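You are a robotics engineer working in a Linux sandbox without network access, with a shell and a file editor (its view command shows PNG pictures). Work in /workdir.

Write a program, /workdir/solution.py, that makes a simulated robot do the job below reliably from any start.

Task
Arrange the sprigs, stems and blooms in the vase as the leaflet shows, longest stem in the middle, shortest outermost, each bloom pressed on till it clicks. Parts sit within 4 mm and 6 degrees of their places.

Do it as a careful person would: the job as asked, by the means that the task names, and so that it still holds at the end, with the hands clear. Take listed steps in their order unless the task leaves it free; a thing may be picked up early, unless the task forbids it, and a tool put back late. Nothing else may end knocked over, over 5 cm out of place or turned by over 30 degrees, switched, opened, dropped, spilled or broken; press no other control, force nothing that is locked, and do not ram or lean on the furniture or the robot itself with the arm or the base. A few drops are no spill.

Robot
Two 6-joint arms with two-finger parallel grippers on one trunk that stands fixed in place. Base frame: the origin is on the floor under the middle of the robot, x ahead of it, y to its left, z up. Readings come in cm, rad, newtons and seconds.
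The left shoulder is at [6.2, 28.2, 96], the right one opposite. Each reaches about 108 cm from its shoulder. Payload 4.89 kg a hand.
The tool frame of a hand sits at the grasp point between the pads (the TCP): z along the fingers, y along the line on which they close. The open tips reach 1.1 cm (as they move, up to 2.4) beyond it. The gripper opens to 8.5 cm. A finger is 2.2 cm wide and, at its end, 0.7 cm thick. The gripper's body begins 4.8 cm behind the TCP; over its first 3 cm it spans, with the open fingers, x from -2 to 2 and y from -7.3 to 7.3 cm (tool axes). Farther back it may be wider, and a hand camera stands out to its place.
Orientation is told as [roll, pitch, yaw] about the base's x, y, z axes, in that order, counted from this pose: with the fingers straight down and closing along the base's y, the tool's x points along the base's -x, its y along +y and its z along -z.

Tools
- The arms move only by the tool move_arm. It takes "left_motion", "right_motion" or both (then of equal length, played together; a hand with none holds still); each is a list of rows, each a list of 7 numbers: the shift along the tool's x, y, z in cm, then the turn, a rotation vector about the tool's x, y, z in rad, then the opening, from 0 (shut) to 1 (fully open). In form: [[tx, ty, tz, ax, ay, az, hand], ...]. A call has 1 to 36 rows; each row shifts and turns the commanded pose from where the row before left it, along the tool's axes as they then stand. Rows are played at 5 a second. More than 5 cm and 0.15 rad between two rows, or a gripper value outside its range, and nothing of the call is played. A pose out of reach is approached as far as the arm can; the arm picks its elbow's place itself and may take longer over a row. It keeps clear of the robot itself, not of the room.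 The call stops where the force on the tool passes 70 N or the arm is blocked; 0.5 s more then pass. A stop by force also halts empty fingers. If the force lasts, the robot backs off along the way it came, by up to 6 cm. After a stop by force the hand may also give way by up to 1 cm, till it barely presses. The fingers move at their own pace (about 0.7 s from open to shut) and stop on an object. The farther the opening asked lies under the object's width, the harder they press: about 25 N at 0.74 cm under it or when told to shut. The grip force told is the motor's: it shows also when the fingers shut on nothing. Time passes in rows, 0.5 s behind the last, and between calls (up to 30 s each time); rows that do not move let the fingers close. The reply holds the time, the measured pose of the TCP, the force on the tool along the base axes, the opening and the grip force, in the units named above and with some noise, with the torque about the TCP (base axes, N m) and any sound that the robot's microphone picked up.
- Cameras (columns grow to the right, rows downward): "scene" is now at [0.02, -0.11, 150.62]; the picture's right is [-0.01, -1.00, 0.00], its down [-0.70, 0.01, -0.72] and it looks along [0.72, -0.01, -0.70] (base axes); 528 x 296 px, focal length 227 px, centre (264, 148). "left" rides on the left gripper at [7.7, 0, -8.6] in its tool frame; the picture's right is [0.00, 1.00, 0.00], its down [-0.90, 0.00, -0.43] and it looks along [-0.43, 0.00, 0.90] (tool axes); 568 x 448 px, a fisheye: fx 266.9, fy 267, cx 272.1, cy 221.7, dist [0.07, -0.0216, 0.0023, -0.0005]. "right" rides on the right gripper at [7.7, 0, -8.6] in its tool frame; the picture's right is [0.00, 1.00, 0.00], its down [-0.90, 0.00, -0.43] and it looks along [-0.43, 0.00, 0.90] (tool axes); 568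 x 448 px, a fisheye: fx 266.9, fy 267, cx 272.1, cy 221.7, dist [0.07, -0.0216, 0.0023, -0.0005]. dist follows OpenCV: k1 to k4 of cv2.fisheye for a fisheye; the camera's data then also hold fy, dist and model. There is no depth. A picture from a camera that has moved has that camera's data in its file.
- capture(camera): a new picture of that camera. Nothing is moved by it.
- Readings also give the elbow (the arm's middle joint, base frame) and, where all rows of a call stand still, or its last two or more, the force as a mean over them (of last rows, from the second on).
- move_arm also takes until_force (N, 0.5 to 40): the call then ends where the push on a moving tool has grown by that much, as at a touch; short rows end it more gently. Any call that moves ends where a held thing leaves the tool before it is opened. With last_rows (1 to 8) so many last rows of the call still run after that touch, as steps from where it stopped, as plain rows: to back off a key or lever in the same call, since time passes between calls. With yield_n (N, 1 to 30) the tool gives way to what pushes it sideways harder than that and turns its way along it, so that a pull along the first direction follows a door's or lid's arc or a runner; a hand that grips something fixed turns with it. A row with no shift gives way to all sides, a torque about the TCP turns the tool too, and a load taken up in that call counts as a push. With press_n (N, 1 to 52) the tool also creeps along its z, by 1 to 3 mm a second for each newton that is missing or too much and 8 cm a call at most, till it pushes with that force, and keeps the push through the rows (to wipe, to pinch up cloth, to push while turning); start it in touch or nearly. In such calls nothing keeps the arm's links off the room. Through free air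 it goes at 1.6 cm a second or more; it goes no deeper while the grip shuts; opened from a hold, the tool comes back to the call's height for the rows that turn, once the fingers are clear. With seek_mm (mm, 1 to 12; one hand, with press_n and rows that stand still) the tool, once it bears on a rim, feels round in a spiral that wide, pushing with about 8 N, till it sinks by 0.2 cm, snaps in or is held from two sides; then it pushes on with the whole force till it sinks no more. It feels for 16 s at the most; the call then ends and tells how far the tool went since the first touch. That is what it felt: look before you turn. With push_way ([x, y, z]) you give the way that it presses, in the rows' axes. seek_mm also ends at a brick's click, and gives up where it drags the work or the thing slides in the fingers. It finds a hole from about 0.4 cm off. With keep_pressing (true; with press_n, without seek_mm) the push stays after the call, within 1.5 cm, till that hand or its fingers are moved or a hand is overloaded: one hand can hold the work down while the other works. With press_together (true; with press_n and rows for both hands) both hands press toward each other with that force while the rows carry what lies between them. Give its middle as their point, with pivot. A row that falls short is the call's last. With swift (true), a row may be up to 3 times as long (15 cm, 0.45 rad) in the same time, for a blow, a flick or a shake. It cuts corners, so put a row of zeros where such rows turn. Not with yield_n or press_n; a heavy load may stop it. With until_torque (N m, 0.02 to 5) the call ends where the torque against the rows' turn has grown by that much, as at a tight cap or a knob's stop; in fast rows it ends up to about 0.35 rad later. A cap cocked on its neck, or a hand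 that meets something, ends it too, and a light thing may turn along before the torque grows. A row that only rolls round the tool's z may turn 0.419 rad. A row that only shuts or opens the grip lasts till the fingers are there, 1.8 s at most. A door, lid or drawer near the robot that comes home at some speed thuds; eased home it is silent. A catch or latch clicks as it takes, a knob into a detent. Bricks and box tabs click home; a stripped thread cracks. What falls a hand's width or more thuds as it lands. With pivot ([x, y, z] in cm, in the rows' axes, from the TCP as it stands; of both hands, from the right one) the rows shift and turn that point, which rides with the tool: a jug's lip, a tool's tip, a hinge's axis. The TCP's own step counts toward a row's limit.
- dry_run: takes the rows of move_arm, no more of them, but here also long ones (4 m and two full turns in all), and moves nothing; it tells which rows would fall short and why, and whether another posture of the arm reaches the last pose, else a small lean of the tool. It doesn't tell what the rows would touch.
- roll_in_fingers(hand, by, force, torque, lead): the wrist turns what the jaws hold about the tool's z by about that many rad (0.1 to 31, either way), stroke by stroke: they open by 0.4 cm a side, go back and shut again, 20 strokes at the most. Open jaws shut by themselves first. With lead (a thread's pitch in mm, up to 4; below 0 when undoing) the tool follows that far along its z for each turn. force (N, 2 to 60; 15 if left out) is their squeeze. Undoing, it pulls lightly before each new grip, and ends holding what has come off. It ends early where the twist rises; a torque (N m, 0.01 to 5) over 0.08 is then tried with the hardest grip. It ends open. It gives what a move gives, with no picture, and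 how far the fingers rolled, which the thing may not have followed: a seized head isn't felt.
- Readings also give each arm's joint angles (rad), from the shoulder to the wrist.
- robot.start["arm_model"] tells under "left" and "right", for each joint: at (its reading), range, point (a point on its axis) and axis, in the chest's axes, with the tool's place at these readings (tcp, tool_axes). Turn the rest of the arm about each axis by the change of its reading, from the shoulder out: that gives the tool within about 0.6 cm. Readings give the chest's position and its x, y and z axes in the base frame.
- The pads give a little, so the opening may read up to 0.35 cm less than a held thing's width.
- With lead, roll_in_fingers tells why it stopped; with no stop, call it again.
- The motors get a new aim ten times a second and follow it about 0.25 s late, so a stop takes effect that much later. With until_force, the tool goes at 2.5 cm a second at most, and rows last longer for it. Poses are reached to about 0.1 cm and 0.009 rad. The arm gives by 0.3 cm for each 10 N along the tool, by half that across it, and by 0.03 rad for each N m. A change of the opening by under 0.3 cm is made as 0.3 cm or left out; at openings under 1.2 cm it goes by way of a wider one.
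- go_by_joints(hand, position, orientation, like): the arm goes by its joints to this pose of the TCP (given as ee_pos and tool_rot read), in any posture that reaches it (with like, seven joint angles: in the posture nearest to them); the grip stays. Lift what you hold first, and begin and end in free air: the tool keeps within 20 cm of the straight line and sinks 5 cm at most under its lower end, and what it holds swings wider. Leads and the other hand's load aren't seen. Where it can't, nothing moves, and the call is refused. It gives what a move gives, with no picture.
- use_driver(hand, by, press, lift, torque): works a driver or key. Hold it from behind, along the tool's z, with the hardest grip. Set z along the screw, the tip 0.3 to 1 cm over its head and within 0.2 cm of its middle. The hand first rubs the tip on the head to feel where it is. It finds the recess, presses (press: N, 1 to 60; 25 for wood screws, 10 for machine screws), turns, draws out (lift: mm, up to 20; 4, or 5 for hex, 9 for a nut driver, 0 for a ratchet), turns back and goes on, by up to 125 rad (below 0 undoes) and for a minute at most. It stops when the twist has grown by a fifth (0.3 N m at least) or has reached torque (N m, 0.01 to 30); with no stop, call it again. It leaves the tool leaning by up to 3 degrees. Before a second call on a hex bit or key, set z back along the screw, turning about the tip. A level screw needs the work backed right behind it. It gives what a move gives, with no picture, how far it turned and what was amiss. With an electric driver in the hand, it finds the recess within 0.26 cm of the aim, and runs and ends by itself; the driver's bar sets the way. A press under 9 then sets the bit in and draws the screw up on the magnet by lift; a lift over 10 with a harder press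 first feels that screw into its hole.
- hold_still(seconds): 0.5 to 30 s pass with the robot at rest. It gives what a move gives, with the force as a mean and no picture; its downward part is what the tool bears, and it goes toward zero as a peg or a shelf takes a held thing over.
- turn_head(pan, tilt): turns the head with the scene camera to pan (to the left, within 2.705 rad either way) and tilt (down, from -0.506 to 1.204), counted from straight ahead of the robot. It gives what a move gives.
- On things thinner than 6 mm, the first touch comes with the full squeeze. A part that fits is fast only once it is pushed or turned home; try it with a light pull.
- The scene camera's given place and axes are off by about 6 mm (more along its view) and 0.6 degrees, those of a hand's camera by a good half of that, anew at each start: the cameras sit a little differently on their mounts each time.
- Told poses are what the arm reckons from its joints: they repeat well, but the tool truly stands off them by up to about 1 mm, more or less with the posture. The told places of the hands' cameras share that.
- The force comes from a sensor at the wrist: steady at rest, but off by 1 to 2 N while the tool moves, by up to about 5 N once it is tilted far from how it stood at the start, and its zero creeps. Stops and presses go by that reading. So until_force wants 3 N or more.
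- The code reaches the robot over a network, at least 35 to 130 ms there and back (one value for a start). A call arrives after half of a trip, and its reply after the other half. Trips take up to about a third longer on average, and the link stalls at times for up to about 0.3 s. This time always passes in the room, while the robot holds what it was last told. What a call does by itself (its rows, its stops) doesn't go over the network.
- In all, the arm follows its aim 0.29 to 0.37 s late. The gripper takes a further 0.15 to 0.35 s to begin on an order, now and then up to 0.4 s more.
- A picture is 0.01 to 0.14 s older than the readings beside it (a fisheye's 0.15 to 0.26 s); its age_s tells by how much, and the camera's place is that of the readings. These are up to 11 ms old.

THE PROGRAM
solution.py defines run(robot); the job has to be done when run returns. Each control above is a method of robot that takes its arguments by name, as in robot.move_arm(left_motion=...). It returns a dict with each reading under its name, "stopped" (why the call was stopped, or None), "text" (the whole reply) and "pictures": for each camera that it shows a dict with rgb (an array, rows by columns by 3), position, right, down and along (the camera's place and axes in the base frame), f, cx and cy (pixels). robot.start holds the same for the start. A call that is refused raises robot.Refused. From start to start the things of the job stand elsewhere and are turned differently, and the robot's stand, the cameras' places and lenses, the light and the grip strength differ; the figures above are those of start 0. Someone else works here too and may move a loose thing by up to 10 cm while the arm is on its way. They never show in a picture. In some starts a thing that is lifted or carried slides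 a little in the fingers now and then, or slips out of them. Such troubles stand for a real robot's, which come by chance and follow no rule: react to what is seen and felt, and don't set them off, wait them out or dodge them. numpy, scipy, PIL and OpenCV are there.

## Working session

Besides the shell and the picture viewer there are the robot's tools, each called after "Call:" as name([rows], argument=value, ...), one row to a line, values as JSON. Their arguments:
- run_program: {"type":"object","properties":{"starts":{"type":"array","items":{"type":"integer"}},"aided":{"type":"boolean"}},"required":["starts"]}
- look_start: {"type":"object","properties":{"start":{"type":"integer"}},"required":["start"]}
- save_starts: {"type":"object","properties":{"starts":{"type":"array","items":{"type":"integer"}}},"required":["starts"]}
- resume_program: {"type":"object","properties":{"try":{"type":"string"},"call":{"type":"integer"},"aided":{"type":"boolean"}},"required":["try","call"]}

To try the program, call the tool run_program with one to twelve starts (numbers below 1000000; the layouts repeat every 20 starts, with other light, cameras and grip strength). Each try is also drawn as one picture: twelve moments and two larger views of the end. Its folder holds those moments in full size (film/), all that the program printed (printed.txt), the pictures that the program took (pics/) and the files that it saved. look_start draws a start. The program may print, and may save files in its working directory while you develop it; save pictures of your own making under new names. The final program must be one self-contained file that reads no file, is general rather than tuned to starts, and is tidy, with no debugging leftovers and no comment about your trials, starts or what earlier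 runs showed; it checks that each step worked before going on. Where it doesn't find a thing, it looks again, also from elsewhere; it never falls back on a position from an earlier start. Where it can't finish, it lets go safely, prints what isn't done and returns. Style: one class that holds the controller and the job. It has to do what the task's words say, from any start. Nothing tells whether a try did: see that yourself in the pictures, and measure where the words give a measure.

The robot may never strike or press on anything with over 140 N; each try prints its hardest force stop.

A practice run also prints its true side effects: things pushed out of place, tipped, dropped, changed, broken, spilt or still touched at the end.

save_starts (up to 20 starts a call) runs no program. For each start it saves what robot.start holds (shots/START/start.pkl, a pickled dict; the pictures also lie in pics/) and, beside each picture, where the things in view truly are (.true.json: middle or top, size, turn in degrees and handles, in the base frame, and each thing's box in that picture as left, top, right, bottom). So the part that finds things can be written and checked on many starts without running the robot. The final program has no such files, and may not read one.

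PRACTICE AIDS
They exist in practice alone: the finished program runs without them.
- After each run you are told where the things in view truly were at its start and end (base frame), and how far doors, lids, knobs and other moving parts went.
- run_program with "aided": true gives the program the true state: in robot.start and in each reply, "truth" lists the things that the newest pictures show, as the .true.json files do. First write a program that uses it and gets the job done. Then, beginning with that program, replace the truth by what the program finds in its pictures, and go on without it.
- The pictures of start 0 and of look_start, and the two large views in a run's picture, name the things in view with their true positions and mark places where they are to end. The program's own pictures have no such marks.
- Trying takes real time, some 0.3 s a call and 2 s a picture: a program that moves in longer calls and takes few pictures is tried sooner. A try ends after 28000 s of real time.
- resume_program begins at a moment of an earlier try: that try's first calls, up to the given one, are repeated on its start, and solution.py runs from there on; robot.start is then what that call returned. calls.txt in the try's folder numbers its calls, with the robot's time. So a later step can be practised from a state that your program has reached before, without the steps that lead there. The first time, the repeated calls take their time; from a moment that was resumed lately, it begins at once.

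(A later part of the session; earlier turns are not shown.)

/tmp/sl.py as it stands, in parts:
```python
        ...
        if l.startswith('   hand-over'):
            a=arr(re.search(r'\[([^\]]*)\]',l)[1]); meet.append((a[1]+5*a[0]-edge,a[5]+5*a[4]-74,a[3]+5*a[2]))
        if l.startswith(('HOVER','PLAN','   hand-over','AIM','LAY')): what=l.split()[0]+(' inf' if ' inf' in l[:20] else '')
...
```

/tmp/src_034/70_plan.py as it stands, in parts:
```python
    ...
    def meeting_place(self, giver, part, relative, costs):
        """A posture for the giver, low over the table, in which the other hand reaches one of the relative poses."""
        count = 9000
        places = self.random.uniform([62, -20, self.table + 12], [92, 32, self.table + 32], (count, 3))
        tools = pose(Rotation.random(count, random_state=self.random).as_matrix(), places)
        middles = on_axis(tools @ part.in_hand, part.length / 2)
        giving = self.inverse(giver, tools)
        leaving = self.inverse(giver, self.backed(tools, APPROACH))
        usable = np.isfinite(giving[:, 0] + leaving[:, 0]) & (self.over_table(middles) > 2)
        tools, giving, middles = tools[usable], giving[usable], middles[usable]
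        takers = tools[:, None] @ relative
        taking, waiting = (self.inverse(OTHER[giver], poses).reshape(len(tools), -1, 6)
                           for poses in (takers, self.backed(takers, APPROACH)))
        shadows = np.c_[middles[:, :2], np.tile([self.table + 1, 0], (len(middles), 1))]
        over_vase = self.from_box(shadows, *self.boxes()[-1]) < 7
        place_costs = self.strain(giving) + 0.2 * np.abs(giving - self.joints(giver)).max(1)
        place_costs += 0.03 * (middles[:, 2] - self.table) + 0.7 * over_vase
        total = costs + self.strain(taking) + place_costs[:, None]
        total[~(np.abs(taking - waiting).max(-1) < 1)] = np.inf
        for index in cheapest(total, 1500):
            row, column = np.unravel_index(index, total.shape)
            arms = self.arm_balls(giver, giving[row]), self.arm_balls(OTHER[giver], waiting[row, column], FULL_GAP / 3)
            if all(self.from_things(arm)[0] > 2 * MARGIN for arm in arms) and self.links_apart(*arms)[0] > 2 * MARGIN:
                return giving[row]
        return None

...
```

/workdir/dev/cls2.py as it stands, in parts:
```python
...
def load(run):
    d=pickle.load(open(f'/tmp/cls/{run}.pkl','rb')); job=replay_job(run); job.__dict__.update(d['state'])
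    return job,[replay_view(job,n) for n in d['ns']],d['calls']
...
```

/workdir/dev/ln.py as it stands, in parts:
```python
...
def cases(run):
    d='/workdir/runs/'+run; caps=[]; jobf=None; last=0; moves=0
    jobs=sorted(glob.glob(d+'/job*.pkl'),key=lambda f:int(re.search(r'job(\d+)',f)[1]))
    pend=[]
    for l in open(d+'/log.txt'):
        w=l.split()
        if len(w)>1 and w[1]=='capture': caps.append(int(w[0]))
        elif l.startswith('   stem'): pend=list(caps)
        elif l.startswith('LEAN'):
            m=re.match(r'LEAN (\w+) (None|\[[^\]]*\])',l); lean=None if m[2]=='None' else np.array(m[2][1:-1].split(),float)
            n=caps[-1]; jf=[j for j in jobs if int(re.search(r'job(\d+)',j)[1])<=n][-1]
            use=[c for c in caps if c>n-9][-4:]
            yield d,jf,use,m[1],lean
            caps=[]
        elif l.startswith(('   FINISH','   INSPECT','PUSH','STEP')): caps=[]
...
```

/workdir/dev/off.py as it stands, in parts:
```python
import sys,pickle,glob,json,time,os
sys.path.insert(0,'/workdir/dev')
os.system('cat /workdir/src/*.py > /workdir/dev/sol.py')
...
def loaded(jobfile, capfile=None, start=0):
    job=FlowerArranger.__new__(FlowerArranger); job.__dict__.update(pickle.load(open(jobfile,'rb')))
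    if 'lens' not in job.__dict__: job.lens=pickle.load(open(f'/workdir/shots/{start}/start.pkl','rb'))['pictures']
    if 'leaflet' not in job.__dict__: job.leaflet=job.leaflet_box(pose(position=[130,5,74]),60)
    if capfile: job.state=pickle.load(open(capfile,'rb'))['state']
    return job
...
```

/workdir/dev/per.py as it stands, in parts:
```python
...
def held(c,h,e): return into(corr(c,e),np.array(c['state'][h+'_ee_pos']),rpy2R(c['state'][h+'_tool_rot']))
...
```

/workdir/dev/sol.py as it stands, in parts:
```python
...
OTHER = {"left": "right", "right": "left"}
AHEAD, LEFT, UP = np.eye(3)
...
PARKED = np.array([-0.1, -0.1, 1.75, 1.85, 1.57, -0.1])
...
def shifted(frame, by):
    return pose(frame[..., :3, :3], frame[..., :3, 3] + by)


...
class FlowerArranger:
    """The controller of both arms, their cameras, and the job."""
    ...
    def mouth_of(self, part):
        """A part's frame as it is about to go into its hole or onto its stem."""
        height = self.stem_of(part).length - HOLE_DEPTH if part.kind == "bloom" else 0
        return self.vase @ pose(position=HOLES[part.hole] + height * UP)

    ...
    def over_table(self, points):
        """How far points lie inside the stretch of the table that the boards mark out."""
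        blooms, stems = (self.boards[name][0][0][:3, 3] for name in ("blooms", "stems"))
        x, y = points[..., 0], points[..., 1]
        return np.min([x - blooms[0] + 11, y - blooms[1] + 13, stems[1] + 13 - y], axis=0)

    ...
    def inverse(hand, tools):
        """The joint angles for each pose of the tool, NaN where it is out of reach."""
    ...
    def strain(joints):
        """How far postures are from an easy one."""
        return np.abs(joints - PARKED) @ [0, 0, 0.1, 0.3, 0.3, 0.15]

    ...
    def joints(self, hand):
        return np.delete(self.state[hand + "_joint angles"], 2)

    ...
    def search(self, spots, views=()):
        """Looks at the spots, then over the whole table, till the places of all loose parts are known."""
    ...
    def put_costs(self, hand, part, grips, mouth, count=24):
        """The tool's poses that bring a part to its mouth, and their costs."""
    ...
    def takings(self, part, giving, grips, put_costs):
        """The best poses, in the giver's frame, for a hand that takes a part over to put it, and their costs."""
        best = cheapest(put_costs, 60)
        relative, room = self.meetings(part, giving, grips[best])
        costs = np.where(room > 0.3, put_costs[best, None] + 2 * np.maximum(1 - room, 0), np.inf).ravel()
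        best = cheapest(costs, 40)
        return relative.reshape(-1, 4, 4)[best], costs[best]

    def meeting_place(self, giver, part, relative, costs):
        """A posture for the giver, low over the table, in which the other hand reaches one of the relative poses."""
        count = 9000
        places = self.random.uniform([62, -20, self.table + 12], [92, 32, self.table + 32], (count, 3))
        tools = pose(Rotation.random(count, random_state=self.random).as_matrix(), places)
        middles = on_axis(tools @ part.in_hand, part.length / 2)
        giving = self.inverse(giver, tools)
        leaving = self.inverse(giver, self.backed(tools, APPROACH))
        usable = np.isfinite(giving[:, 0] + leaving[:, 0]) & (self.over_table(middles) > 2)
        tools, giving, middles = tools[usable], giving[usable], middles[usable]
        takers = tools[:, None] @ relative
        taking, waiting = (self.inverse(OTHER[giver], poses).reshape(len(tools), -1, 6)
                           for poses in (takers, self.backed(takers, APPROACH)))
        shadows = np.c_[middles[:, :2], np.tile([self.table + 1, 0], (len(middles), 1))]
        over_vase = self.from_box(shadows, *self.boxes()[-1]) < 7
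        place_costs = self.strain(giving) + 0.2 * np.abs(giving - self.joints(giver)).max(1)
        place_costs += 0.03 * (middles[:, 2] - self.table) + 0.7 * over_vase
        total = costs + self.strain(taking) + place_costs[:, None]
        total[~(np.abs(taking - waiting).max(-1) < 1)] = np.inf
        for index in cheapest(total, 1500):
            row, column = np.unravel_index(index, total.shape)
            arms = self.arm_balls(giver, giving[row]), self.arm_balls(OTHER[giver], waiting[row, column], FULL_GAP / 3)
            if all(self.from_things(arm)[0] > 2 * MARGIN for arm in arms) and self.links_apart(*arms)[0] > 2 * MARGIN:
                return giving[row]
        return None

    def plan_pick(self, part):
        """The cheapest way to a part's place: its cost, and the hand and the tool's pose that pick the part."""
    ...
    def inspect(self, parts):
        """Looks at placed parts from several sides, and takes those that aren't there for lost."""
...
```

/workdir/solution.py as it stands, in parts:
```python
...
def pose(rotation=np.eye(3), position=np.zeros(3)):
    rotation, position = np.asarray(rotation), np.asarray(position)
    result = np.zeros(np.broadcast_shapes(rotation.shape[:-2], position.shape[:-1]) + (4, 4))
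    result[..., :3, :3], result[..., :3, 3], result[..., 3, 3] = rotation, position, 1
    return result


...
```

```bash
cd /workdir && sed -i 's/meet.append((a\[1\]+5\*a\[0\]-edge,a\[5\]+5\*a\[4\]-74,a\[3\]+5\*a\[2\]))/meet.append((a[3]+5*a[0]-edge,a[5]+5*a[2]-74,a[4]+5*a[1]))/' /tmp/sl.py && python3 /tmp/sl.py | tail -1; grep -n "def meeting_place" -A26 src/70_plan.py | head -5; ls /tmp/*.py | head -60; cat dev/mp.py | head -60
```

```text
237 meeting: from edge [ 6.6  8.8  9.8 12.4 17.  21.8 31.8] height [10.2 11.2 12.1 13.9 15.7 17.8 29.6]
118:    def meeting_place(self, giver, part, relative, costs):
119-        """A posture for the giver, low over the table, in which the other hand reaches one of the relative poses."""
120-        count = 9000
121-        places = self.random.uniform([62, -20, self.table + 12], [92, 32, self.table + 32], (count, 3))
122-        tools = pose(Rotation.random(count, random_state=self.random).as_matrix(), places)
/tmp/a1.py
/tmp/a2.py
/tmp/a3.py
/tmp/b1.py
/tmp/b2.py
/tmp/b3.py
/tmp/c3.py
/tmp/c4.py
/tmp/d.py
/tmp/dbg1.py
/tmp/e1.py
/tmp/e2.py
/tmp/e3.py
/tmp/e4.py
/tmp/e5.py
/tmp/e6.py
/tmp/final_030.py
/tmp/final_034.py
/tmp/final_035.py
/tmp/g.py
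/tmp/l34.py
/tmp/ls.py
/tmp/q1.py
/tmp/q2.py
/tmp/q3.py
/tmp/q4.py
/tmp/q5.py
/tmp/q6.py
/tmp/rm.py
/tmp/rw.py
/tmp/s1.py
/tmp/s2.py
/tmp/s3.py
/tmp/s4.py
/tmp/s5.py
/tmp/s6.py
/tmp/s7.py
/tmp/s8.py
/tmp/sl.py
/tmp/v1.py
/tmp/v10.py
/tmp/v11.py
/tmp/v12.py
/tmp/v2.py
/tmp/v3.py
/tmp/v4.py
/tmp/v5.py
/tmp/v6.py
/tmp/v7.py
/tmp/v8.py
/tmp/v9.py
/tmp/w1.py
/tmp/w2.py
/tmp/w3.py
/tmp/w4.py
/tmp/w5.py
/tmp/w6.py
/tmp/y34.py
import sys,cv2,numpy as np,pickle
# usage: mp.py out cols scale files...   (pkl snapshots, turned so that up is up)
out,cols,sc=sys.argv[1],int(sys.argv[2]),float(sys.argv[3])
ims=[]
for f in sys.argv[4:]:
    c=pickle.load(open(f,'rb')); im=c['rgb'][...,::-1].copy()
    if c['down'][2]>0 or abs(c['down'][2])<0.2: im=im[::-1,::-1].copy()
    im=cv2.resize(im,None,fx=sc,fy=sc,interpolation=cv2.INTER_CUBIC if sc>1 else cv2.INTER_AREA)
    cv2.putText(im,f.split('/')[-1],(5,15),0,0.5,(0,255,255),1)
    ims.append(im)
while len(ims)%cols: ims.append(ims[0]*0)
cv2.imwrite(out,np.vstack([np.hstack(ims[i:i+cols]) for i in range(0,len(ims),cols)]))
```

```bash
cd /workdir && cp -r src /tmp/src_035 && cat > /tmp/mt.py <<'EOF'
import sys; sys.path.insert(0,'/workdir/dev')
from off import *
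import sol,inspect,textwrap,re
src=textwrap.dedent(inspect.getsource(FlowerArranger.meeting_place))
def variant(w,vase):
    s=src.replace("0.7 * over_vase",f"{vase} * over_vase + {w} * np.maximum(10 - self.over_table(middles), 0)")
    s=s.replace("return giving[row]","return giving[row], middles[row], over_vase[row], self.strain(giving)[row], self.strain(taking)[row,column], costs[column]-costs.min(), self.over_table(middles)[row]")
    g={}; exec(s,vars(sol),g); return g['meeting_place']
V={k:variant(*k) for k in [(0,.7),(.08,.7),(.15,1.2)]}
out={k:[] for k in V}
runs=sorted(glob.glob('/workdir/runs/031_*')+glob.glob('/workdir/runs/026_*'))[int(sys.argv[1])::2]
t0=time.time()
for d in runs:
    jobs=sorted(glob.glob(d+'/job*.pkl'),key=lambda f:int(re.search(r'job(\d+)',f)[1]))
    for jf in jobs[2::3]:
        if time.time()-t0>330: break
        job=loaded(jf,start=int(d.split('start')[-1])%20)
        job.__dict__.setdefault('strays',np.zeros((0,4)))
        for p in job.parts: p.__dict__.setdefault('roughly',False)
        part=next((p for p in job.parts if not p.placed),None)
        if part is None or part.frame is None: continue
        cost,hand,tool=job.plan_pick(part)
        if not np.isfinite(cost): continue
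        q=job.inverse(hand,shifted(tool,5*UP))[0]
        job.state=dict(job.state); job.state[hand+'_joint angles']=np.insert(q,2,0); job.state[OTHER[hand]+'_joint angles']=np.insert(PARKED,2,0)
        part.in_hand=np.linalg.inv(tool)@part.frame; part.frame=None; job.held[hand]=part
        if np.isfinite(job.put_costs(hand,part,part.in_hand[None],job.mouth_of(part),48)[1].min()): continue
        rel,costs=job.takings(part,part.in_hand,part.grips,part.put_costs[OTHER[hand]])
        if not len(costs): continue
        for k,f in V.items():
            job.random=np.random.default_rng(1); r=f(job,hand,part,rel,costs)
            out[k].append([np.nan]*8 if r is None else [r[6]+6.5,r[1][0],r[1][1],r[1][2]-74,*r[2:6]])
pickle.dump(out,open(f'/tmp/mt{sys.argv[1]}.pkl','wb'))
EOF
python3 /tmp/mt.py 0 & (sleep 2; python3 /tmp/mt.py 1); wait; python3 - <<'EOF'
import pickle,numpy as np
np.set_printoptions(precision=2,suppress=True,linewidth=200)
A=[pickle.load(open(f'/tmp/mt{i}.pkl','rb')) for i in (0,1)]
for k in A[0]:
    a=np.array(A[0][k]+A[1][k],float); print(k,len(a),'none',np.isnan(a[:,0]).sum())
    for i,n in enumerate('edge x y height over_vase strainG strainT extra'.split()): print('  ',n,np.nanpercentile(a[:,i],[0,10,25,50,75,90,100]),np.nanmean(a[:,i]).round(2))
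EOF
```

```text
Traceback (most recent call last):
  File "/tmp/mt.py", line 25, in <module>
    job.state=dict(job.state); job.state[hand+'_joint angles']=np.insert(q,2,0); job.state[OTHER[hand]+'_joint angles']=np.insert(PARKED,2,0)
                   ^^^^^^^^^
AttributeError: 'FlowerArranger' object has no attribute 'state'. Did you mean: 'take'?
Traceback (most recent call last):
  File "/tmp/mt.py", line 25, in <module>
    job.state=dict(job.state); job.state[hand+'_joint angles']=np.insert(q,2,0); job.state[OTHER[hand]+'_joint angles']=np.insert(PARKED,2,0)
                   ^^^^^^^^^
AttributeError: 'FlowerArranger' object has no attribute 'state'. Did you mean: 'take'?
Traceback (most recent call last):
  File "<stdin>", line 3, in <module>
FileNotFoundError: [Errno 2] No such file or directory: '/tmp/mt0.pkl'
```

```bash
cd /workdir && sed -i "s|        job.__dict__.setdefault('strays'|        job.state=pickle.load(open(f'/workdir/shots/{int(d.split(\"start\")[-1])%20}/start.pkl','rb'))\n        job.__dict__.setdefault('strays'|; s/>330/>200/" /tmp/mt.py && (python3 /tmp/mt.py 0 & (sleep 2; python3 /tmp/mt.py 1); wait); cat > /tmp/mt_show.py <<'EOF'
import pickle,numpy as np
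np.set_printoptions(precision=2,suppress=True,linewidth=200)
A=[pickle.load(open(f'/tmp/mt{i}.pkl','rb')) for i in (0,1)]
for k in A[0]:
    a=np.array(A[0][k]+A[1][k],float); print(k,len(a),'none',np.isnan(a[:,0]).sum())
    for i,n in enumerate('edge x y height over_vase strainG strainT extra'.split()): print('  ',n,np.nanpercentile(a[:,i],[0,10,25,50,75,90,100]),np.nanmean(a[:,i]).round(2))
EOF
python3 /tmp/mt_show.py; sed -n 268,273p solution.py
```

```text
(0, 0.7) 41 none 0
   edge [ 8.79  9.45 11.14 11.81 19.5  21.09 24.69] 14.39
   x [68.18 69.17 71.26 76.26 85.75 86.03 88.63] 77.37
   y [-23.76 -21.76 -19.49 -15.81 -11.54  -6.85  20.56] -14.16
   height [10.32 12.81 14.57 16.22 16.42 17.09 22.59] 15.47
   over_vase [0. 0. 0. 0. 0. 0. 0.] 0.0
   strainG [0.12 0.27 0.27 0.34 0.38 0.5  0.52] 0.34
   strainT [0.32 0.36 0.4  0.45 0.48 0.51 0.7 ] 0.45
   extra [0.   0.   0.   0.   0.   0.   0.24] 0.02
(0.08, 0.7) 41 none 0
   edge [13.55 14.54 16.16 19.49 21.09 26.96 29.67] 19.51
   x [71.26 77.22 78.23 85.75 86.03 88.63 91.83] 82.75
   y [-23.11 -21.76 -17.44 -13.21 -11.54  -3.67  20.56] -11.7
   height [12.16 12.81 14.62 14.68 20.76 22.24 24.11] 16.65
   over_vase [0. 0. 0. 0. 0. 0. 0.] 0.0
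   strainG [0.27 0.33 0.34 0.34 0.45 0.5  0.52] 0.39
   strainT [0.32 0.36 0.39 0.43 0.48 0.52 0.69] 0.44
   extra [0.   0.   0.   0.   0.   0.   0.24] 0.02
(0.15, 1.2) 41 none 0
   edge [13.63 15.7  17.13 19.76 21.12 26.96 29.67] 20.21
   x [73.59 77.22 80.51 85.75 87.97 88.63 92.26] 83.8
   y [-23.11 -21.76 -17.54 -13.21 -11.54  -3.67  20.56] -12.0
   height [12.16 12.81 13.5  14.68 21.36 22.59 25.21] 16.91
   over_vase [0. 0. 0. 0. 0. 0. 0.] 0.0
   strainG [0.27 0.33 0.34 0.37 0.5  0.52 0.65] 0.41
   strainT [0.28 0.33 0.39 0.4  0.5  0.53 0.69] 0.44
   extra [0.   0.   0.   0.   0.   0.03 0.24] 0.02
    @staticmethod
    def strain(joints):
        """How far postures are from an easy one."""
        return np.abs(joints - PARKED) @ [0, 0, 0.1, 0.3, 0.3, 0.15]

    @staticmethod
```

```bash
cd /workdir && python3 - <<'EOF'
f='src/70_plan.py'; s=open(f).read()
a='''        """A posture for the giver, low over the table, in which the other hand reaches one of the relative poses."""'''
b='''        """A posture for the giver, low and well inside the table, in which the other hand reaches a relative pose."""'''
assert a in s; s=s.replace(a,b)
a='''        place_costs += 0.03 * (middles[:, 2] - self.table) + 0.7 * over_vase
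'''
b=a+'''        place_costs += 0.08 * np.maximum(10 - self.over_table(middles), 0)
'''
assert a in s; s=s.replace(a,b); open(f,'w').write(s)
EOF
python3 dev/final.py && diff solution.py /tmp/final_035.py; python3 -m py_compile solution.py && cp solution.py /tmp/final_037.py && md5sum solution.py
```

```text
2071 lines; longest 120
1486c1486
<         """A posture for the giver, low and well inside the table, in which the other hand reaches a relative pose."""
---
>         """A posture for the giver, low over the table, in which the other hand reaches one of the relative poses."""
1502d1501
<         place_costs += 0.08 * np.maximum(10 - self.over_table(middles), 0)
fff61c5134343aee186140972b853f16  solution.py
```

Call:
run_program(starts=[124,122,126,128,129,131,135,136,138,120,123,125], aided=false)

```text
start 124: the program ran to its end; ended at 1983 s after 798 calls; force stops 0; side effects: none; picture: runs/037_start124/film.png
truly, at the start (base frame, cm): blue and white vase middle [79.0, 0.3, 77.2], turned 7.0 degrees; short flower stem middle [88.7, 38.5, 76.4], turned -92.0 degrees; medium flower stem middle [89.3, 52.0, 76.4], turned -92.0 degrees; long flower stem middle [88.9, 43.0, 76.4], turned -92.0 degrees; medium flower stem middle [88.5, 34.0, 76.4], turned -92.0 degrees; short flower stem middle [89.1, 47.5, 76.4], turned -92.0 degrees; leaf sprig middle [94.2, 0.1, 75.2], turned 80.0 degrees; leaf sprig middle [90.1, -18.6, 80.4], turned -155.0 degrees; leaf sprig middle [90.5, -26.4, 80.3], turned -130.0 degrees; pink bloom middle [82.0, -22.5, 76.8], turned 180.0 degrees; yellow bloom middle [75.0, -10.5, 76.8], turned 180.0 degrees; orange bloom middle [82.8, -11.4, 76.8], turned -106.0 degrees; purple bloom middle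 [72.3, -31.9, 75.9], turned -112.0 degrees; red bloom middle [72.7, -19.8, 76.8], turned 69.0 degrees; bloom board middle [82.5, -18.5, 75.5], turned -90.0 degrees
truly, at the end (base frame, cm): blue and white vase middle [79.0, 0.3, 77.2], turned 7.0 degrees; short flower stem middle [86.8, 3.2, 82.1], turned -86.0 degrees; medium flower stem middle [74.8, 1.6, 83.6], turned 151.0 degrees; long flower stem middle [78.8, 2.0, 85.1], turned -157.0 degrees; medium flower stem middle [82.8, 2.6, 83.6], turned -137.0 degrees; short flower stem middle [70.9, 1.0, 82.1], turned -151.0 degrees; leaf sprig middle [85.0, -1.1, 82.0], turned -25.0 degrees; leaf sprig middle [73.7, -2.5, 81.9], turned -148.0 degrees; leaf sprig middle [79.3, -1.6, 82.0], turned -104.0 degrees; pink bloom middle [70.9, 1.0, 88.9], turned -159.0 degrees; yellow bloom middle [74.8, 1.6, 91.9], turned -167.0 degrees; orange bloom middle [78.7, 2.0, 94.9], turned -84.0 degrees; purple bloom middle [82.8, 2.6, 91.9], turned -97.0 degrees; red bloom middle [86.8, 3.2, 88.9], turned 91.0 degrees
All parts are in their places.

start 122: the program ran to its end; ended at 1538 s after 662 calls; force stops 0; side effects: none; picture: runs/037_start122/film.png
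truly, at the start (base frame, cm): blue and white vase middle [81.2, 8.7, 77.2], turned 54.0 degrees; short flower stem middle [86.3, 36.2, 76.4], turned -101.0 degrees; medium flower stem middle [88.8, 49.4, 76.4], turned -101.0 degrees; long flower stem middle [87.1, 40.6, 76.4], turned -101.0 degrees; medium flower stem middle [85.5, 31.7, 76.4], turned -101.0 degrees; short flower stem middle [88.0, 45.0, 76.4], turned -101.0 degrees; leaf sprig middle [96.5, 5.8, 75.2], turned 128.0 degrees; leaf sprig middle [89.1, -18.2, 80.4], turned -156.0 degrees; leaf sprig middle [88.0, -26.2, 77.2], turned 110.0 degrees; pink bloom middle [80.9, -22.0, 76.8], turned 179.0 degrees; yellow bloom middle [72.9, -12.3, 76.8], turned 23.0 degrees; orange bloom middle [81.1, -14.0, 76.8], turned 179.0 degrees; purple bloom middle [72.7, -23.8, 76.8], turned 66.0 degrees; red bloom middle [81.7, -6.6, 76.8], turned 166.0 degrees; bloom board middle [81.5, -18.0, 75.5], turned -91.0 degrees
truly, at the end (base frame, cm): blue and white vase middle [81.2, 8.7, 77.2], turned 54.0 degrees; short flower stem middle [84.4, 16.2, 82.1], turned -136.0 degrees; medium flower stem middle [77.4, 6.5, 83.6], turned -50.0 degrees; long flower stem middle [79.8, 9.9, 85.1], turned -63.0 degrees; medium flower stem middle [82.2, 13.0, 83.6], turned -28.0 degrees; short flower stem middle [75.1, 3.2, 82.1], turned -149.0 degrees; leaf sprig middle [86.2, 12.6, 81.9], turned -31.0 degrees; leaf sprig middle [83.4, 7.7, 81.9], turned -143.0 degrees; leaf sprig middle [79.9, 2.3, 81.9], turned 127.0 degrees; pink bloom middle [75.1, 3.2, 88.9], turned -164.0 degrees; yellow bloom middle [77.3, 6.6, 91.9], turned 35.0 degrees; orange bloom middle [79.8, 9.9, 94.9], turned 178.0 degrees; purple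 bloom middle [82.2, 13.0, 91.9], turned 90.0 degrees; red bloom middle [84.4, 16.2, 88.9], turned 159.0 degrees
All parts are in their places.

start 126: the program ran to its end; ended at 1417 s after 576 calls; force stops 0; side effects: none; picture: runs/037_start126/film.png
truly, at the start (base frame, cm): blue and white vase middle [81.2, 3.2, 77.2], turned 9.0 degrees; short flower stem middle [83.4, 33.7, 76.4], turned -81.0 degrees; medium flower stem middle [81.3, 47.1, 76.4], turned -81.0 degrees; long flower stem middle [82.7, 38.2, 76.4], turned -81.0 degrees; medium flower stem middle [84.1, 29.3, 76.4], turned -81.0 degrees; short flower stem middle [82.0, 42.6, 76.4], turned -81.0 degrees; leaf sprig middle [85.8, -11.9, 75.8], turned -25.0 degrees; leaf sprig middle [85.1, -23.6, 80.4], turned -155.0 degrees; leaf sprig middle [85.5, -31.4, 80.3], turned -130.0 degrees; pink bloom middle [77.0, -27.5, 76.8], turned 180.0 degrees; yellow bloom middle [69.8, -19.6, 76.8], turned -1.0 degrees; orange bloom middle [77.0, -19.5, 76.8], turned 180.0 degrees; purple bloom middle [67.8, -36.9, 75.9], turned -19.0 degrees; red bloom middle [77.8, -11.0, 75.9], turned -120.0 degrees; stem board middle [82.7, 38.2, 75.2], turned -81.0 degrees; bloom board middle [77.5, -23.5, 75.5], turned -90.0 degrees
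truly, at the end (base frame, cm): blue and white vase middle [81.3, 3.2, 77.2], turned 9.0 degrees; short flower stem middle [88.9, 6.2, 82.1], turned -145.0 degrees; medium flower stem middle [85.0, 5.5, 83.6], turned -165.0 degrees; long flower stem middle [81.1, 5.0, 85.1], turned -83.0 degrees; medium flower stem middle [77.0, 4.4, 83.6], turned -102.0 degrees; short flower stem middle [73.1, 3.8, 82.1], turned -148.0 degrees; leaf sprig middle [87.5, 2.1, 82.0], turned -102.0 degrees; leaf sprig middle [75.9, 0.2, 82.0], turned -156.0 degrees; leaf sprig middle [81.7, 1.5, 81.9], turned -106.0 degrees; pink bloom middle [73.0, 3.8, 88.9], turned -163.0 degrees; yellow bloom middle [77.0, 4.5, 91.9], turned 24.0 degrees; orange bloom middle [81.2, 5.1, 94.9], turned -171.0 degrees; purple bloom middle [85.0, 5.5, 91.9], turned 6.0 degrees; red bloom middle [88.9, 6.2, 88.9], turned -111.0 degrees
All parts are in their places.

start 128: the program ran to its end; ended at 1532 s after 651 calls; force stops 0; side effects: none; picture: runs/037_start128/film.png
truly, at the start (base frame, cm): blue and white vase middle [82.4, 11.3, 77.2], turned -8.0 degrees; short flower stem middle [90.2, 30.8, 76.4], turned -82.0 degrees; medium flower stem middle [88.3, 44.2, 76.4], turned -82.0 degrees; long flower stem middle [89.6, 35.3, 76.4], turned -82.0 degrees; medium flower stem middle [90.9, 26.3, 76.4], turned -82.0 degrees; short flower stem middle [88.9, 39.7, 76.4], turned -82.0 degrees; leaf sprig middle [92.8, -2.9, 75.2], turned 110.0 degrees; leaf sprig middle [90.2, -18.0, 80.4], turned -152.0 degrees; leaf sprig middle [91.1, -25.8, 80.3], turned -127.0 degrees; pink bloom middle [82.4, -22.4, 76.8], turned -177.0 degrees; yellow bloom middle [79.6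, -5.5, 75.9], turned 79.0 degrees; orange bloom middle [71.6, -28.9, 75.9], turned 31.0 degrees; purple bloom middle [82.6, -30.0, 76.8], turned -48.0 degrees; red bloom middle [75.2, -18.8, 76.8], turned -177.0 degrees; bloom board middle [82.7, -18.4, 75.5], turned -87.0 degrees
truly, at the end (base frame, cm): blue and white vase middle [82.4, 11.3, 77.2], turned -8.0 degrees; short flower stem middle [74.7, 14.1, 82.1], turned -106.0 degrees; medium flower stem middle [78.6, 13.7, 83.6], turned -100.0 degrees; long flower stem middle [82.7, 13.2, 85.1], turned -125.0 degrees; medium flower stem middle [86.6, 12.4, 83.6], turned -109.0 degrees; short flower stem middle [90.6, 12.1, 82.1], turned -62.0 degrees; leaf sprig middle [87.9, 8.7, 81.9], turned -85.0 degrees; leaf sprig middle [76.5, 10.0, 81.9], turned -164.0 degrees; leaf sprig middle [82.3, 9.4, 81.9], turned -151.0 degrees; pink bloom middle [74.7, 14.0, 88.9], turned -147.0 degrees; yellow bloom middle [78.6, 13.8, 91.9], turned 93.0 degrees; orange bloom middle [82.7, 13.2, 94.9], turned 59.0 degrees; purple bloom middle [86.6, 12.4, 91.9], turned -19.0 degrees; red bloom middle [90.6, 12.1, 88.9], turned -154.0 degrees
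All parts are in their places.

start 129: the program ran to its end; ended at 1402 s after 585 calls; force stops 0; side effects: none; picture: runs/037_start129/film.png
truly, at the start (base frame, cm): blue and white vase middle [77.6, 4.2, 77.2], turned -105.0 degrees; short flower stem middle [78.0, 29.7, 76.4], turned -80.0 degrees; medium flower stem middle [75.6, 43.0, 76.4], turned -80.0 degrees; long flower stem middle [77.2, 34.1, 76.4], turned -80.0 degrees; medium flower stem middle [78.8, 25.3, 76.4], turned -80.0 degrees; short flower stem middle [76.4, 38.6, 76.4], turned -80.0 degrees; leaf sprig middle [79.1, -12.5, 75.6], turned 94.0 degrees; leaf sprig middle [82.8, -24.0, 80.4], turned -151.0 degrees; leaf sprig middle [83.7, -31.8, 80.3], turned -126.0 degrees; pink bloom middle [75.0, -28.5, 76.8], turned -176.0 degrees; yellow bloom middle [69.5, -13.6, 76.8], turned -170.0 degrees; orange bloom middle [74.5, -20.5, 76.8], turned -176.0 degrees; purple bloom middle [68.7, -35.9, 76.8], turned -127.0 degrees; red bloom middle [65.3, -26.8, 76.8], turned 86.0 degrees; stem board middle [77.2, 34.1, 75.2], turned -80.0 degrees; bloom board middle [75.2, -24.5, 75.5], turned -86.0 degrees
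truly, at the end (base frame, cm): blue and white vase middle [77.6, 4.2, 77.2], turned -105.0 degrees; short flower stem middle [77.3, -4.1, 82.1], turned -121.0 degrees; medium flower stem middle [80.5, 7.6, 83.6], turned 2.0 degrees; long flower stem middle [79.3, 3.8, 85.1], turned -71.0 degrees; medium flower stem middle [78.3, 0.0, 83.6], turned -46.0 degrees; short flower stem middle [81.4, 11.4, 82.1], turned 157.0 degrees; leaf sprig middle [74.1, -1.3, 82.0], turned 113.0 degrees; leaf sprig middle [77.2, 10.1, 81.9], turned 109.0 degrees; leaf sprig middle [75.6, 5.0, 81.9], turned -102.0 degrees; pink bloom middle [81.4, 11.4, 88.9], turned -145.0 degrees; yellow bloom middle [80.4, 7.6, 91.9], turned -141.0 degrees; orange bloom middle [79.3, 3.8, 94.9], turned -158.0 degrees; purple bloom middle [78.3, 0.1, 91.9], turned -104.0 degrees; red bloom middle [77.3, -4.1, 88.9], turned 100.0 degrees; stem board middle [77.2, 34.1, 75.2], turned -80.0 degrees; bloom board middle [75.2, -24.5, 75.5], turned -86.0 degrees
All parts are in their places.

start 131: the program ran to its end; ended at 2515 s after 975 calls; force stops 0; side effects: none; picture: runs/037_start131/film.png
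truly, at the start (base frame, cm): blue and white vase middle [77.1, 12.2, 77.2], turned 62.0 degrees; short flower stem middle [88.7, 36.6, 76.4], turned -117.0 degrees; medium flower stem middle [94.7, 48.7, 76.4], turned -117.0 degrees; long flower stem middle [90.7, 40.6, 76.4], turned -117.0 degrees; medium flower stem middle [86.7, 32.6, 76.4], turned -117.0 degrees; short flower stem middle [92.7, 44.7, 76.4], turned -117.0 degrees; leaf sprig middle [93.7, -3.1, 75.2], turned 13.0 degrees; leaf sprig middle [90.1, -18.6, 80.4], turned -155.0 degrees; leaf sprig middle [91.3, -25.9, 80.3], turned -9.0 degrees; pink bloom middle [83.5, -26.0, 76.8], turned -129.0 degrees; yellow bloom middle [75.6, -6.8, 76.8], turned -156.0 degrees; orange bloom middle [82.0, -14.5, 76.8], turned 180.0 degrees; purple bloom middle [74.6, -29.9, 76.8], turned 99.0 degrees; red bloom middle [71.6, -19.2, 76.8], turned 157.0 degrees
truly, at the end (base frame, cm): blue and white vase middle [77.1, 12.2, 77.2], turned 62.0 degrees; short flower stem middle [79.3, 20.1, 82.1], turned 167.0 degrees; medium flower stem middle [73.7, 9.4, 83.6], turned -117.0 degrees; long flower stem middle [75.5, 13.1, 85.1], turned -100.0 degrees; medium flower stem middle [77.3, 16.5, 83.6], turned 53.0 degrees; short flower stem middle [71.8, 6.0, 82.1], turned -79.0 degrees; leaf sprig middle [81.8, 16.6, 82.0], turned -45.0 degrees; leaf sprig middle [76.5, 6.0, 81.9], turned -147.0 degrees; leaf sprig middle [78.6, 11.0, 81.9], turned 12.0 degrees; pink bloom middle [71.8, 6.0, 88.9], turned -104.0 degrees; yellow bloom middle [73.6, 9.2, 91.9], turned -147.0 degrees; orange bloom middle [75.5, 13.1, 94.9], turned -156.0 degrees; purple bloom middle [77.2, 16.5, 91.9], turned 132.0 degrees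; red bloom middle [79.3, 20.1, 88.9], turned 167.0 degrees
All parts are in their places.

start 135: the program ran to its end; ended at 1415 s after 617 calls; force stops 0; side effects: none; picture: runs/037_start135/film.png
truly, at the start (base frame, cm): blue and white vase middle [84.1, 7.0, 77.2], turned 71.0 degrees; short flower stem middle [96.0, 33.2, 76.4], turned -63.0 degrees; medium flower stem middle [89.8, 45.2, 76.4], turned -63.0 degrees; long flower stem middle [93.9, 37.2, 76.4], turned -63.0 degrees; medium flower stem middle [98.0, 29.2, 76.4], turned -63.0 degrees; short flower stem middle [91.9, 41.2, 76.4], turned -63.0 degrees; leaf sprig middle [95.1, -18.0, 80.4], turned -152.0 degrees; leaf sprig middle [95.9, -25.8, 80.3], turned -127.0 degrees; pink bloom middle [87.2, -22.4, 76.8], turned -177.0 degrees; yellow bloom middle [74.7, -8.8, 75.5], turned 71.0 degrees; orange bloom middle [87.0, -11.1, 76.8], turned -83.0 degrees; purple bloom middle [76.2, -27.3, 75.9], turned -140.0 degrees; red bloom middle [80.0, -18.7, 76.8], turned -177.0 degrees
truly, at the end (base frame, cm): blue and white vase middle [84.1, 7.0, 77.2], turned 71.0 degrees; short flower stem middle [79.9, -0.1, 82.1], turned -116.0 degrees; medium flower stem middle [81.2, 3.7, 83.6], turned -42.0 degrees; long flower stem middle [82.5, 7.5, 85.1], turned -73.0 degrees; medium flower stem middle [83.8, 11.3, 83.6], turned -102.0 degrees; short flower stem middle [85.0, 15.1, 82.1], turned -108.0 degrees; leaf sprig middle [87.9, 12.1, 82.0], turned -13.0 degrees; leaf sprig middle [84.7, 0.7, 81.9], turned -154.0 degrees; leaf sprig middle [86.6, 6.6, 81.9], turned -134.0 degrees; pink bloom middle [79.9, -0.1, 88.9], turned -159.0 degrees; yellow bloom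 middle [81.1, 3.7, 91.9], turned -9.0 degrees; orange bloom middle [82.5, 7.4, 94.9], turned -64.0 degrees; purple bloom middle [83.8, 11.3, 91.9], turned -122.0 degrees; red bloom middle [85.0, 15.0, 88.9], turned -148.0 degrees
All parts are in their places.

start 136: the program ran to its end; ended at 2036 s after 882 calls; force stops 0; side effects: none; picture: runs/037_start136/film.png
truly, at the start (base frame, cm): blue and white vase middle [83.3, 8.8, 77.2], turned 75.0 degrees; short flower stem middle [80.1, 36.0, 76.4], turned -105.0 degrees; medium flower stem middle [83.5, 49.0, 76.4], turned -105.0 degrees; long flower stem middle [81.2, 40.3, 76.4], turned -105.0 degrees; medium flower stem middle [78.9, 31.6, 76.4], turned -105.0 degrees; short flower stem middle [82.3, 44.7, 76.4], turned -105.0 degrees; leaf sprig middle [87.8, -7.7, 75.8], turned -123.0 degrees; leaf sprig middle [98.9, -24.2, 74.7], turned -146.0 degrees; leaf sprig middle [90.5, -26.5, 80.3], turned -130.0 degrees; pink bloom middle [82.0, -22.5, 76.8], turned 180.0 degrees; yellow bloom middle [70.1, -6.6, 75.5], turned -56.0 degrees; orange bloom middle [82.0, -14.5, 76.8], turned 180.0 degrees; purple bloom middle [73.5, -23.3, 76.8], turned 25.0 degrees; red bloom middle [82.9, -29.6, 76.8], turned -97.0 degrees; stem board middle [81.2, 40.3, 75.2], turned -105.0 degrees; bloom board middle [82.5, -18.5, 75.5], turned -90.0 degrees
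truly, at the end (base frame, cm): blue and white vase middle [83.3, 8.8, 77.2], turned 75.0 degrees; short flower stem middle [79.5, 1.4, 82.1], turned -144.0 degrees; medium flower stem middle [82.5, 13.0, 83.6], turned -116.0 degrees; long flower stem middle [81.7, 9.2, 85.1], turned -124.0 degrees; medium flower stem middle [80.6, 5.4, 83.6], turned -106.0 degrees; short flower stem middle [83.7, 16.9, 82.1], turned -135.0 degrees; leaf sprig middle [84.0, 2.8, 81.9], turned -107.0 degrees; leaf sprig middle [87.0, 13.6, 82.0], turned 112.0 degrees; leaf sprig middle [85.6, 8.6, 81.9], turned -130.0 degrees; pink bloom middle [79.5, 1.4, 88.9], turned -135.0 degrees; yellow bloom middle [80.6, 5.4, 91.9], turned -164.0 degrees; orange bloom middle [81.8, 9.3, 94.9], turned -166.0 degrees; purple bloom middle [82.5, 13.0, 91.9], turned 62.0 degrees; red bloom middle [83.7, 17.0, 88.9], turned -63.0 degrees
All parts are in their places.

start 138: the program ran to its end; ended at 1201 s after 519 calls; force stops 0; side effects: none; picture: runs/037_start138/film.png
truly, at the start (base frame, cm): blue and white vase middle [84.1, 12.3, 77.2], turned -86.0 degrees; short flower stem middle [90.7, 32.5, 76.4], turned -92.0 degrees; medium flower stem middle [91.2, 46.0, 76.4], turned -92.0 degrees; long flower stem middle [90.9, 37.0, 76.4], turned -92.0 degrees; medium flower stem middle [90.5, 28.0, 76.4], turned -92.0 degrees; short flower stem middle [91.1, 41.5, 76.4], turned -92.0 degrees; leaf sprig middle [97.8, 4.5, 75.2], turned 84.0 degrees; leaf sprig middle [90.1, -18.6, 80.4], turned -155.0 degrees; leaf sprig middle [90.5, -26.4, 80.3], turned -130.0 degrees; pink bloom middle [83.2, -25.0, 76.8], turned 110.0 degrees; yellow bloom middle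 [73.9, -9.1, 76.8], turned 58.0 degrees; orange bloom middle [81.7, -5.4, 75.9], turned 162.0 degrees; purple bloom middle [71.0, -28.9, 75.9], turned -46.0 degrees; red bloom middle [82.5, -16.9, 76.8], turned 43.0 degrees
truly, at the end (base frame, cm): blue and white vase middle [84.1, 12.3, 77.2], turned -86.0 degrees; short flower stem middle [85.4, 20.3, 82.1], turned -82.0 degrees; medium flower stem middle [86.2, 8.4, 83.6], turned -6.0 degrees; long flower stem middle [86.0, 12.4, 85.1], turned -74.0 degrees; medium flower stem middle [85.7, 16.5, 83.6], turned -74.0 degrees; short flower stem middle [86.5, 4.4, 82.1], turned -118.0 degrees; leaf sprig middle [82.0, 6.0, 81.9], turned 13.0 degrees; leaf sprig middle [81.9, 18.0, 81.9], turned 168.0 degrees; leaf sprig middle [82.2, 12.2, 82.0], turned -175.0 degrees; pink bloom middle [85.4, 20.3, 88.9], turned 143.0 degrees; yellow bloom middle [85.7, 16.6, 91.9], turned 87.0 degrees; orange bloom middle [86.1, 12.3, 94.9], turned 175.0 degrees; purple bloom middle [86.2, 8.4, 91.9], turned -20.0 degrees; red bloom middle [86.5, 4.4, 88.9], turned 56.0 degrees
All parts are in their places.

start 120: the program ran to its end; ended at 1562 s after 644 calls; force stops 0; side effects: none; picture: runs/037_start120/film.png
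truly, at the start (base frame, cm): blue and white vase middle [69.3, 3.6, 77.2], turned -105.0 degrees; short flower stem middle [83.2, 29.0, 76.4], turned -97.0 degrees; medium flower stem middle [84.8, 42.4, 76.4], turned -97.0 degrees; long flower stem middle [83.7, 33.5, 76.4], turned -97.0 degrees; medium flower stem middle [82.7, 24.5, 76.4], turned -97.0 degrees; short flower stem middle [84.3, 37.9, 76.4], turned -97.0 degrees; leaf sprig middle [89.3, -11.7, 75.2], turned 142.0 degrees; leaf sprig middle [80.1, -18.2, 75.6], turned -145.0 degrees; leaf sprig middle [85.5, -31.4, 80.3], turned -130.0 degrees; pink bloom middle [77.8, -30.8, 76.8], turned 124.0 degrees; yellow bloom middle [65.7, -13.7, 75.9], turned -6.0 degrees; orange bloom middle [72.0, -9.0, 76.6], turned 27.0 degrees; purple bloom middle [70.0, -31.5, 76.8], turned -180.0 degrees; red bloom middle [68.7, -22.6, 76.8], turned 4.0 degrees; stem board middle [83.7, 33.5, 75.2], turned -97.0 degrees; bloom board middle [77.5, -23.5, 75.5], turned -90.0 degrees
truly, at the end (base frame, cm): blue and white vase middle [69.3, 3.6, 77.2], turned -105.0 degrees; short flower stem middle [68.9, -4.6, 82.1], turned -158.0 degrees; medium flower stem middle [70.1, -0.8, 83.6], turned -38.0 degrees; long flower stem middle [71.0, 3.1, 85.1], turned -68.0 degrees; medium flower stem middle [72.1, 7.0, 83.6], turned -40.0 degrees; short flower stem middle [73.0, 10.8, 82.1], turned 160.0 degrees; leaf sprig middle [65.8, -2.0, 81.9], turned 113.0 degrees; leaf sprig middle [68.4, 9.9, 81.9], turned 20.0 degrees; leaf sprig middle [67.2, 4.6, 81.9], turned -102.0 degrees; pink bloom middle [73.0, 10.8, 88.9], turned 162.0 degrees; yellow bloom middle [72.0, 7.0, 91.9], turned 24.0 degrees; orange bloom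 middle [71.0, 3.1, 94.9], turned -74.0 degrees; purple bloom middle [70.1, -0.8, 91.9], turned -150.0 degrees; red bloom middle [68.9, -4.6, 88.9], turned 19.0 degrees
All parts are in their places.

start 123: the program ran to its end; ended at 1615 s after 661 calls; force stops 0; side effects: none; picture: runs/037_start123/film.png
truly, at the start (base frame, cm): blue and white vase middle [85.3, 10.5, 77.2], turned 39.0 degrees; short flower stem middle [91.0, 32.5, 76.4], turned -89.0 degrees; medium flower stem middle [90.9, 46.0, 76.4], turned -89.0 degrees; long flower stem middle [91.0, 37.0, 76.4], turned -89.0 degrees; medium flower stem middle [91.1, 28.0, 76.4], turned -89.0 degrees; short flower stem middle [91.0, 41.5, 76.4], turned -89.0 degrees; leaf sprig middle [94.9, -10.8, 75.2], turned -79.0 degrees; leaf sprig middle [88.5, -14.3, 77.7], turned -77.0 degrees; leaf sprig middle [90.5, -26.4, 80.3], turned -130.0 degrees; pink bloom middle [83.6, -26.1, 76.8], turned -84.0 degrees; yellow bloom middle [73.9, -7.8, 76.8], turned -142.0 degrees; orange bloom middle [82.0, -14.5, 76.8], turned -180.0 degrees; purple bloom middle [72.7, -29.4, 76.8], turned -137.0 degrees; red bloom middle [72.6, -17.9, 76.8], turned -146.0 degrees; bloom board middle [82.5, -18.5, 75.5], turned -90.0 degrees
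truly, at the end (base frame, cm): blue and white vase middle [85.3, 10.5, 77.2], turned 39.0 degrees; short flower stem middle [78.0, 6.8, 82.1], turned -111.0 degrees; medium flower stem middle [87.3, 14.4, 83.6], turned -106.0 degrees; long flower stem middle [84.2, 11.8, 85.1], turned -52.0 degrees; medium flower stem middle [81.1, 9.4, 83.6], turned -26.0 degrees; short flower stem middle [90.4, 16.9, 82.1], turned -88.0 degrees; leaf sprig middle [91.4, 12.9, 81.9], turned -92.0 degrees; leaf sprig middle [81.9, 4.5, 81.9], turned 74.0 degrees; leaf sprig middle [87.1, 9.1, 81.9], turned -140.0 degrees; pink bloom middle [78.0, 6.9, 88.9], turned -52.0 degrees; yellow bloom middle [81.2, 9.3, 91.9], turned -126.0 degrees; orange bloom middle [84.1, 11.8, 94.9], turned -156.0 degrees; purple bloom middle [87.3, 14.4, 91.9], turned -114.0 degrees; red bloom middle [90.4, 16.8, 88.9], turned -129.0 degrees
All parts are in their places.

start 125: the program ran to its end; ended at 1821 s after 769 calls; force stops 0; side effects: none; picture: runs/037_start125/film.png
truly, at the start (base frame, cm): blue and white vase middle [74.3, 1.0, 77.2], turned -165.0 degrees; short flower stem middle [83.9, 29.2, 76.4], turned -102.0 degrees; medium flower stem middle [86.6, 42.4, 76.4], turned -102.0 degrees; long flower stem middle [84.8, 33.6, 76.4], turned -102.0 degrees; medium flower stem middle [83.0, 24.7, 76.4], turned -102.0 degrees; short flower stem middle [85.7, 38.0, 76.4], turned -102.0 degrees; leaf sprig middle [90.5, -12.8, 75.2], turned 94.0 degrees; leaf sprig middle [78.0, -25.5, 75.6], turned 72.0 degrees; leaf sprig middle [85.5, -31.4, 80.3], turned -130.0 degrees; pink bloom middle [77.0, -27.5, 76.8], turned 180.0 degrees; yellow bloom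 middle [65.3, -14.7, 75.6], turned -143.0 degrees; orange bloom middle [76.3, -13.0, 76.4], turned 30.0 degrees; purple bloom middle [68.5, -36.1, 75.9], turned 126.0 degrees; red bloom middle [68.3, -23.0, 76.4], turned 173.0 degrees; bloom board middle [77.5, -23.5, 75.5], turned -90.0 degrees
truly, at the end (base frame, cm): blue and white vase middle [74.3, 1.0, 77.2], turned -165.0 degrees; short flower stem middle [67.1, -2.8, 82.1], turned -77.0 degrees; medium flower stem middle [71.0, -1.8, 83.6], turned -50.0 degrees; long flower stem middle [74.7, -0.8, 85.1], turned -165.0 degrees; medium flower stem middle [78.7, 0.2, 83.6], turned -98.0 degrees; short flower stem middle [82.5, 1.2, 82.1], turned -93.0 degrees; leaf sprig middle [68.0, 1.4, 82.0], turned 125.0 degrees; leaf sprig middle [79.3, 4.5, 81.9], turned 54.0 degrees; leaf sprig middle [73.8, 3.5, 81.9], turned -95.0 degrees; pink bloom middle [82.5, 1.2, 88.9], turned -165.0 degrees; yellow bloom middle [78.7, 0.2, 91.9], turned -1.0 degrees; orange bloom middle [74.6, -0.9, 94.9], turned -67.0 degrees; purple bloom middle [71.0, -1.8, 91.9], turned 158.0 degrees; red bloom middle [67.1, -2.8, 88.9], turned -53.0 degrees
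All parts are in their places.
```

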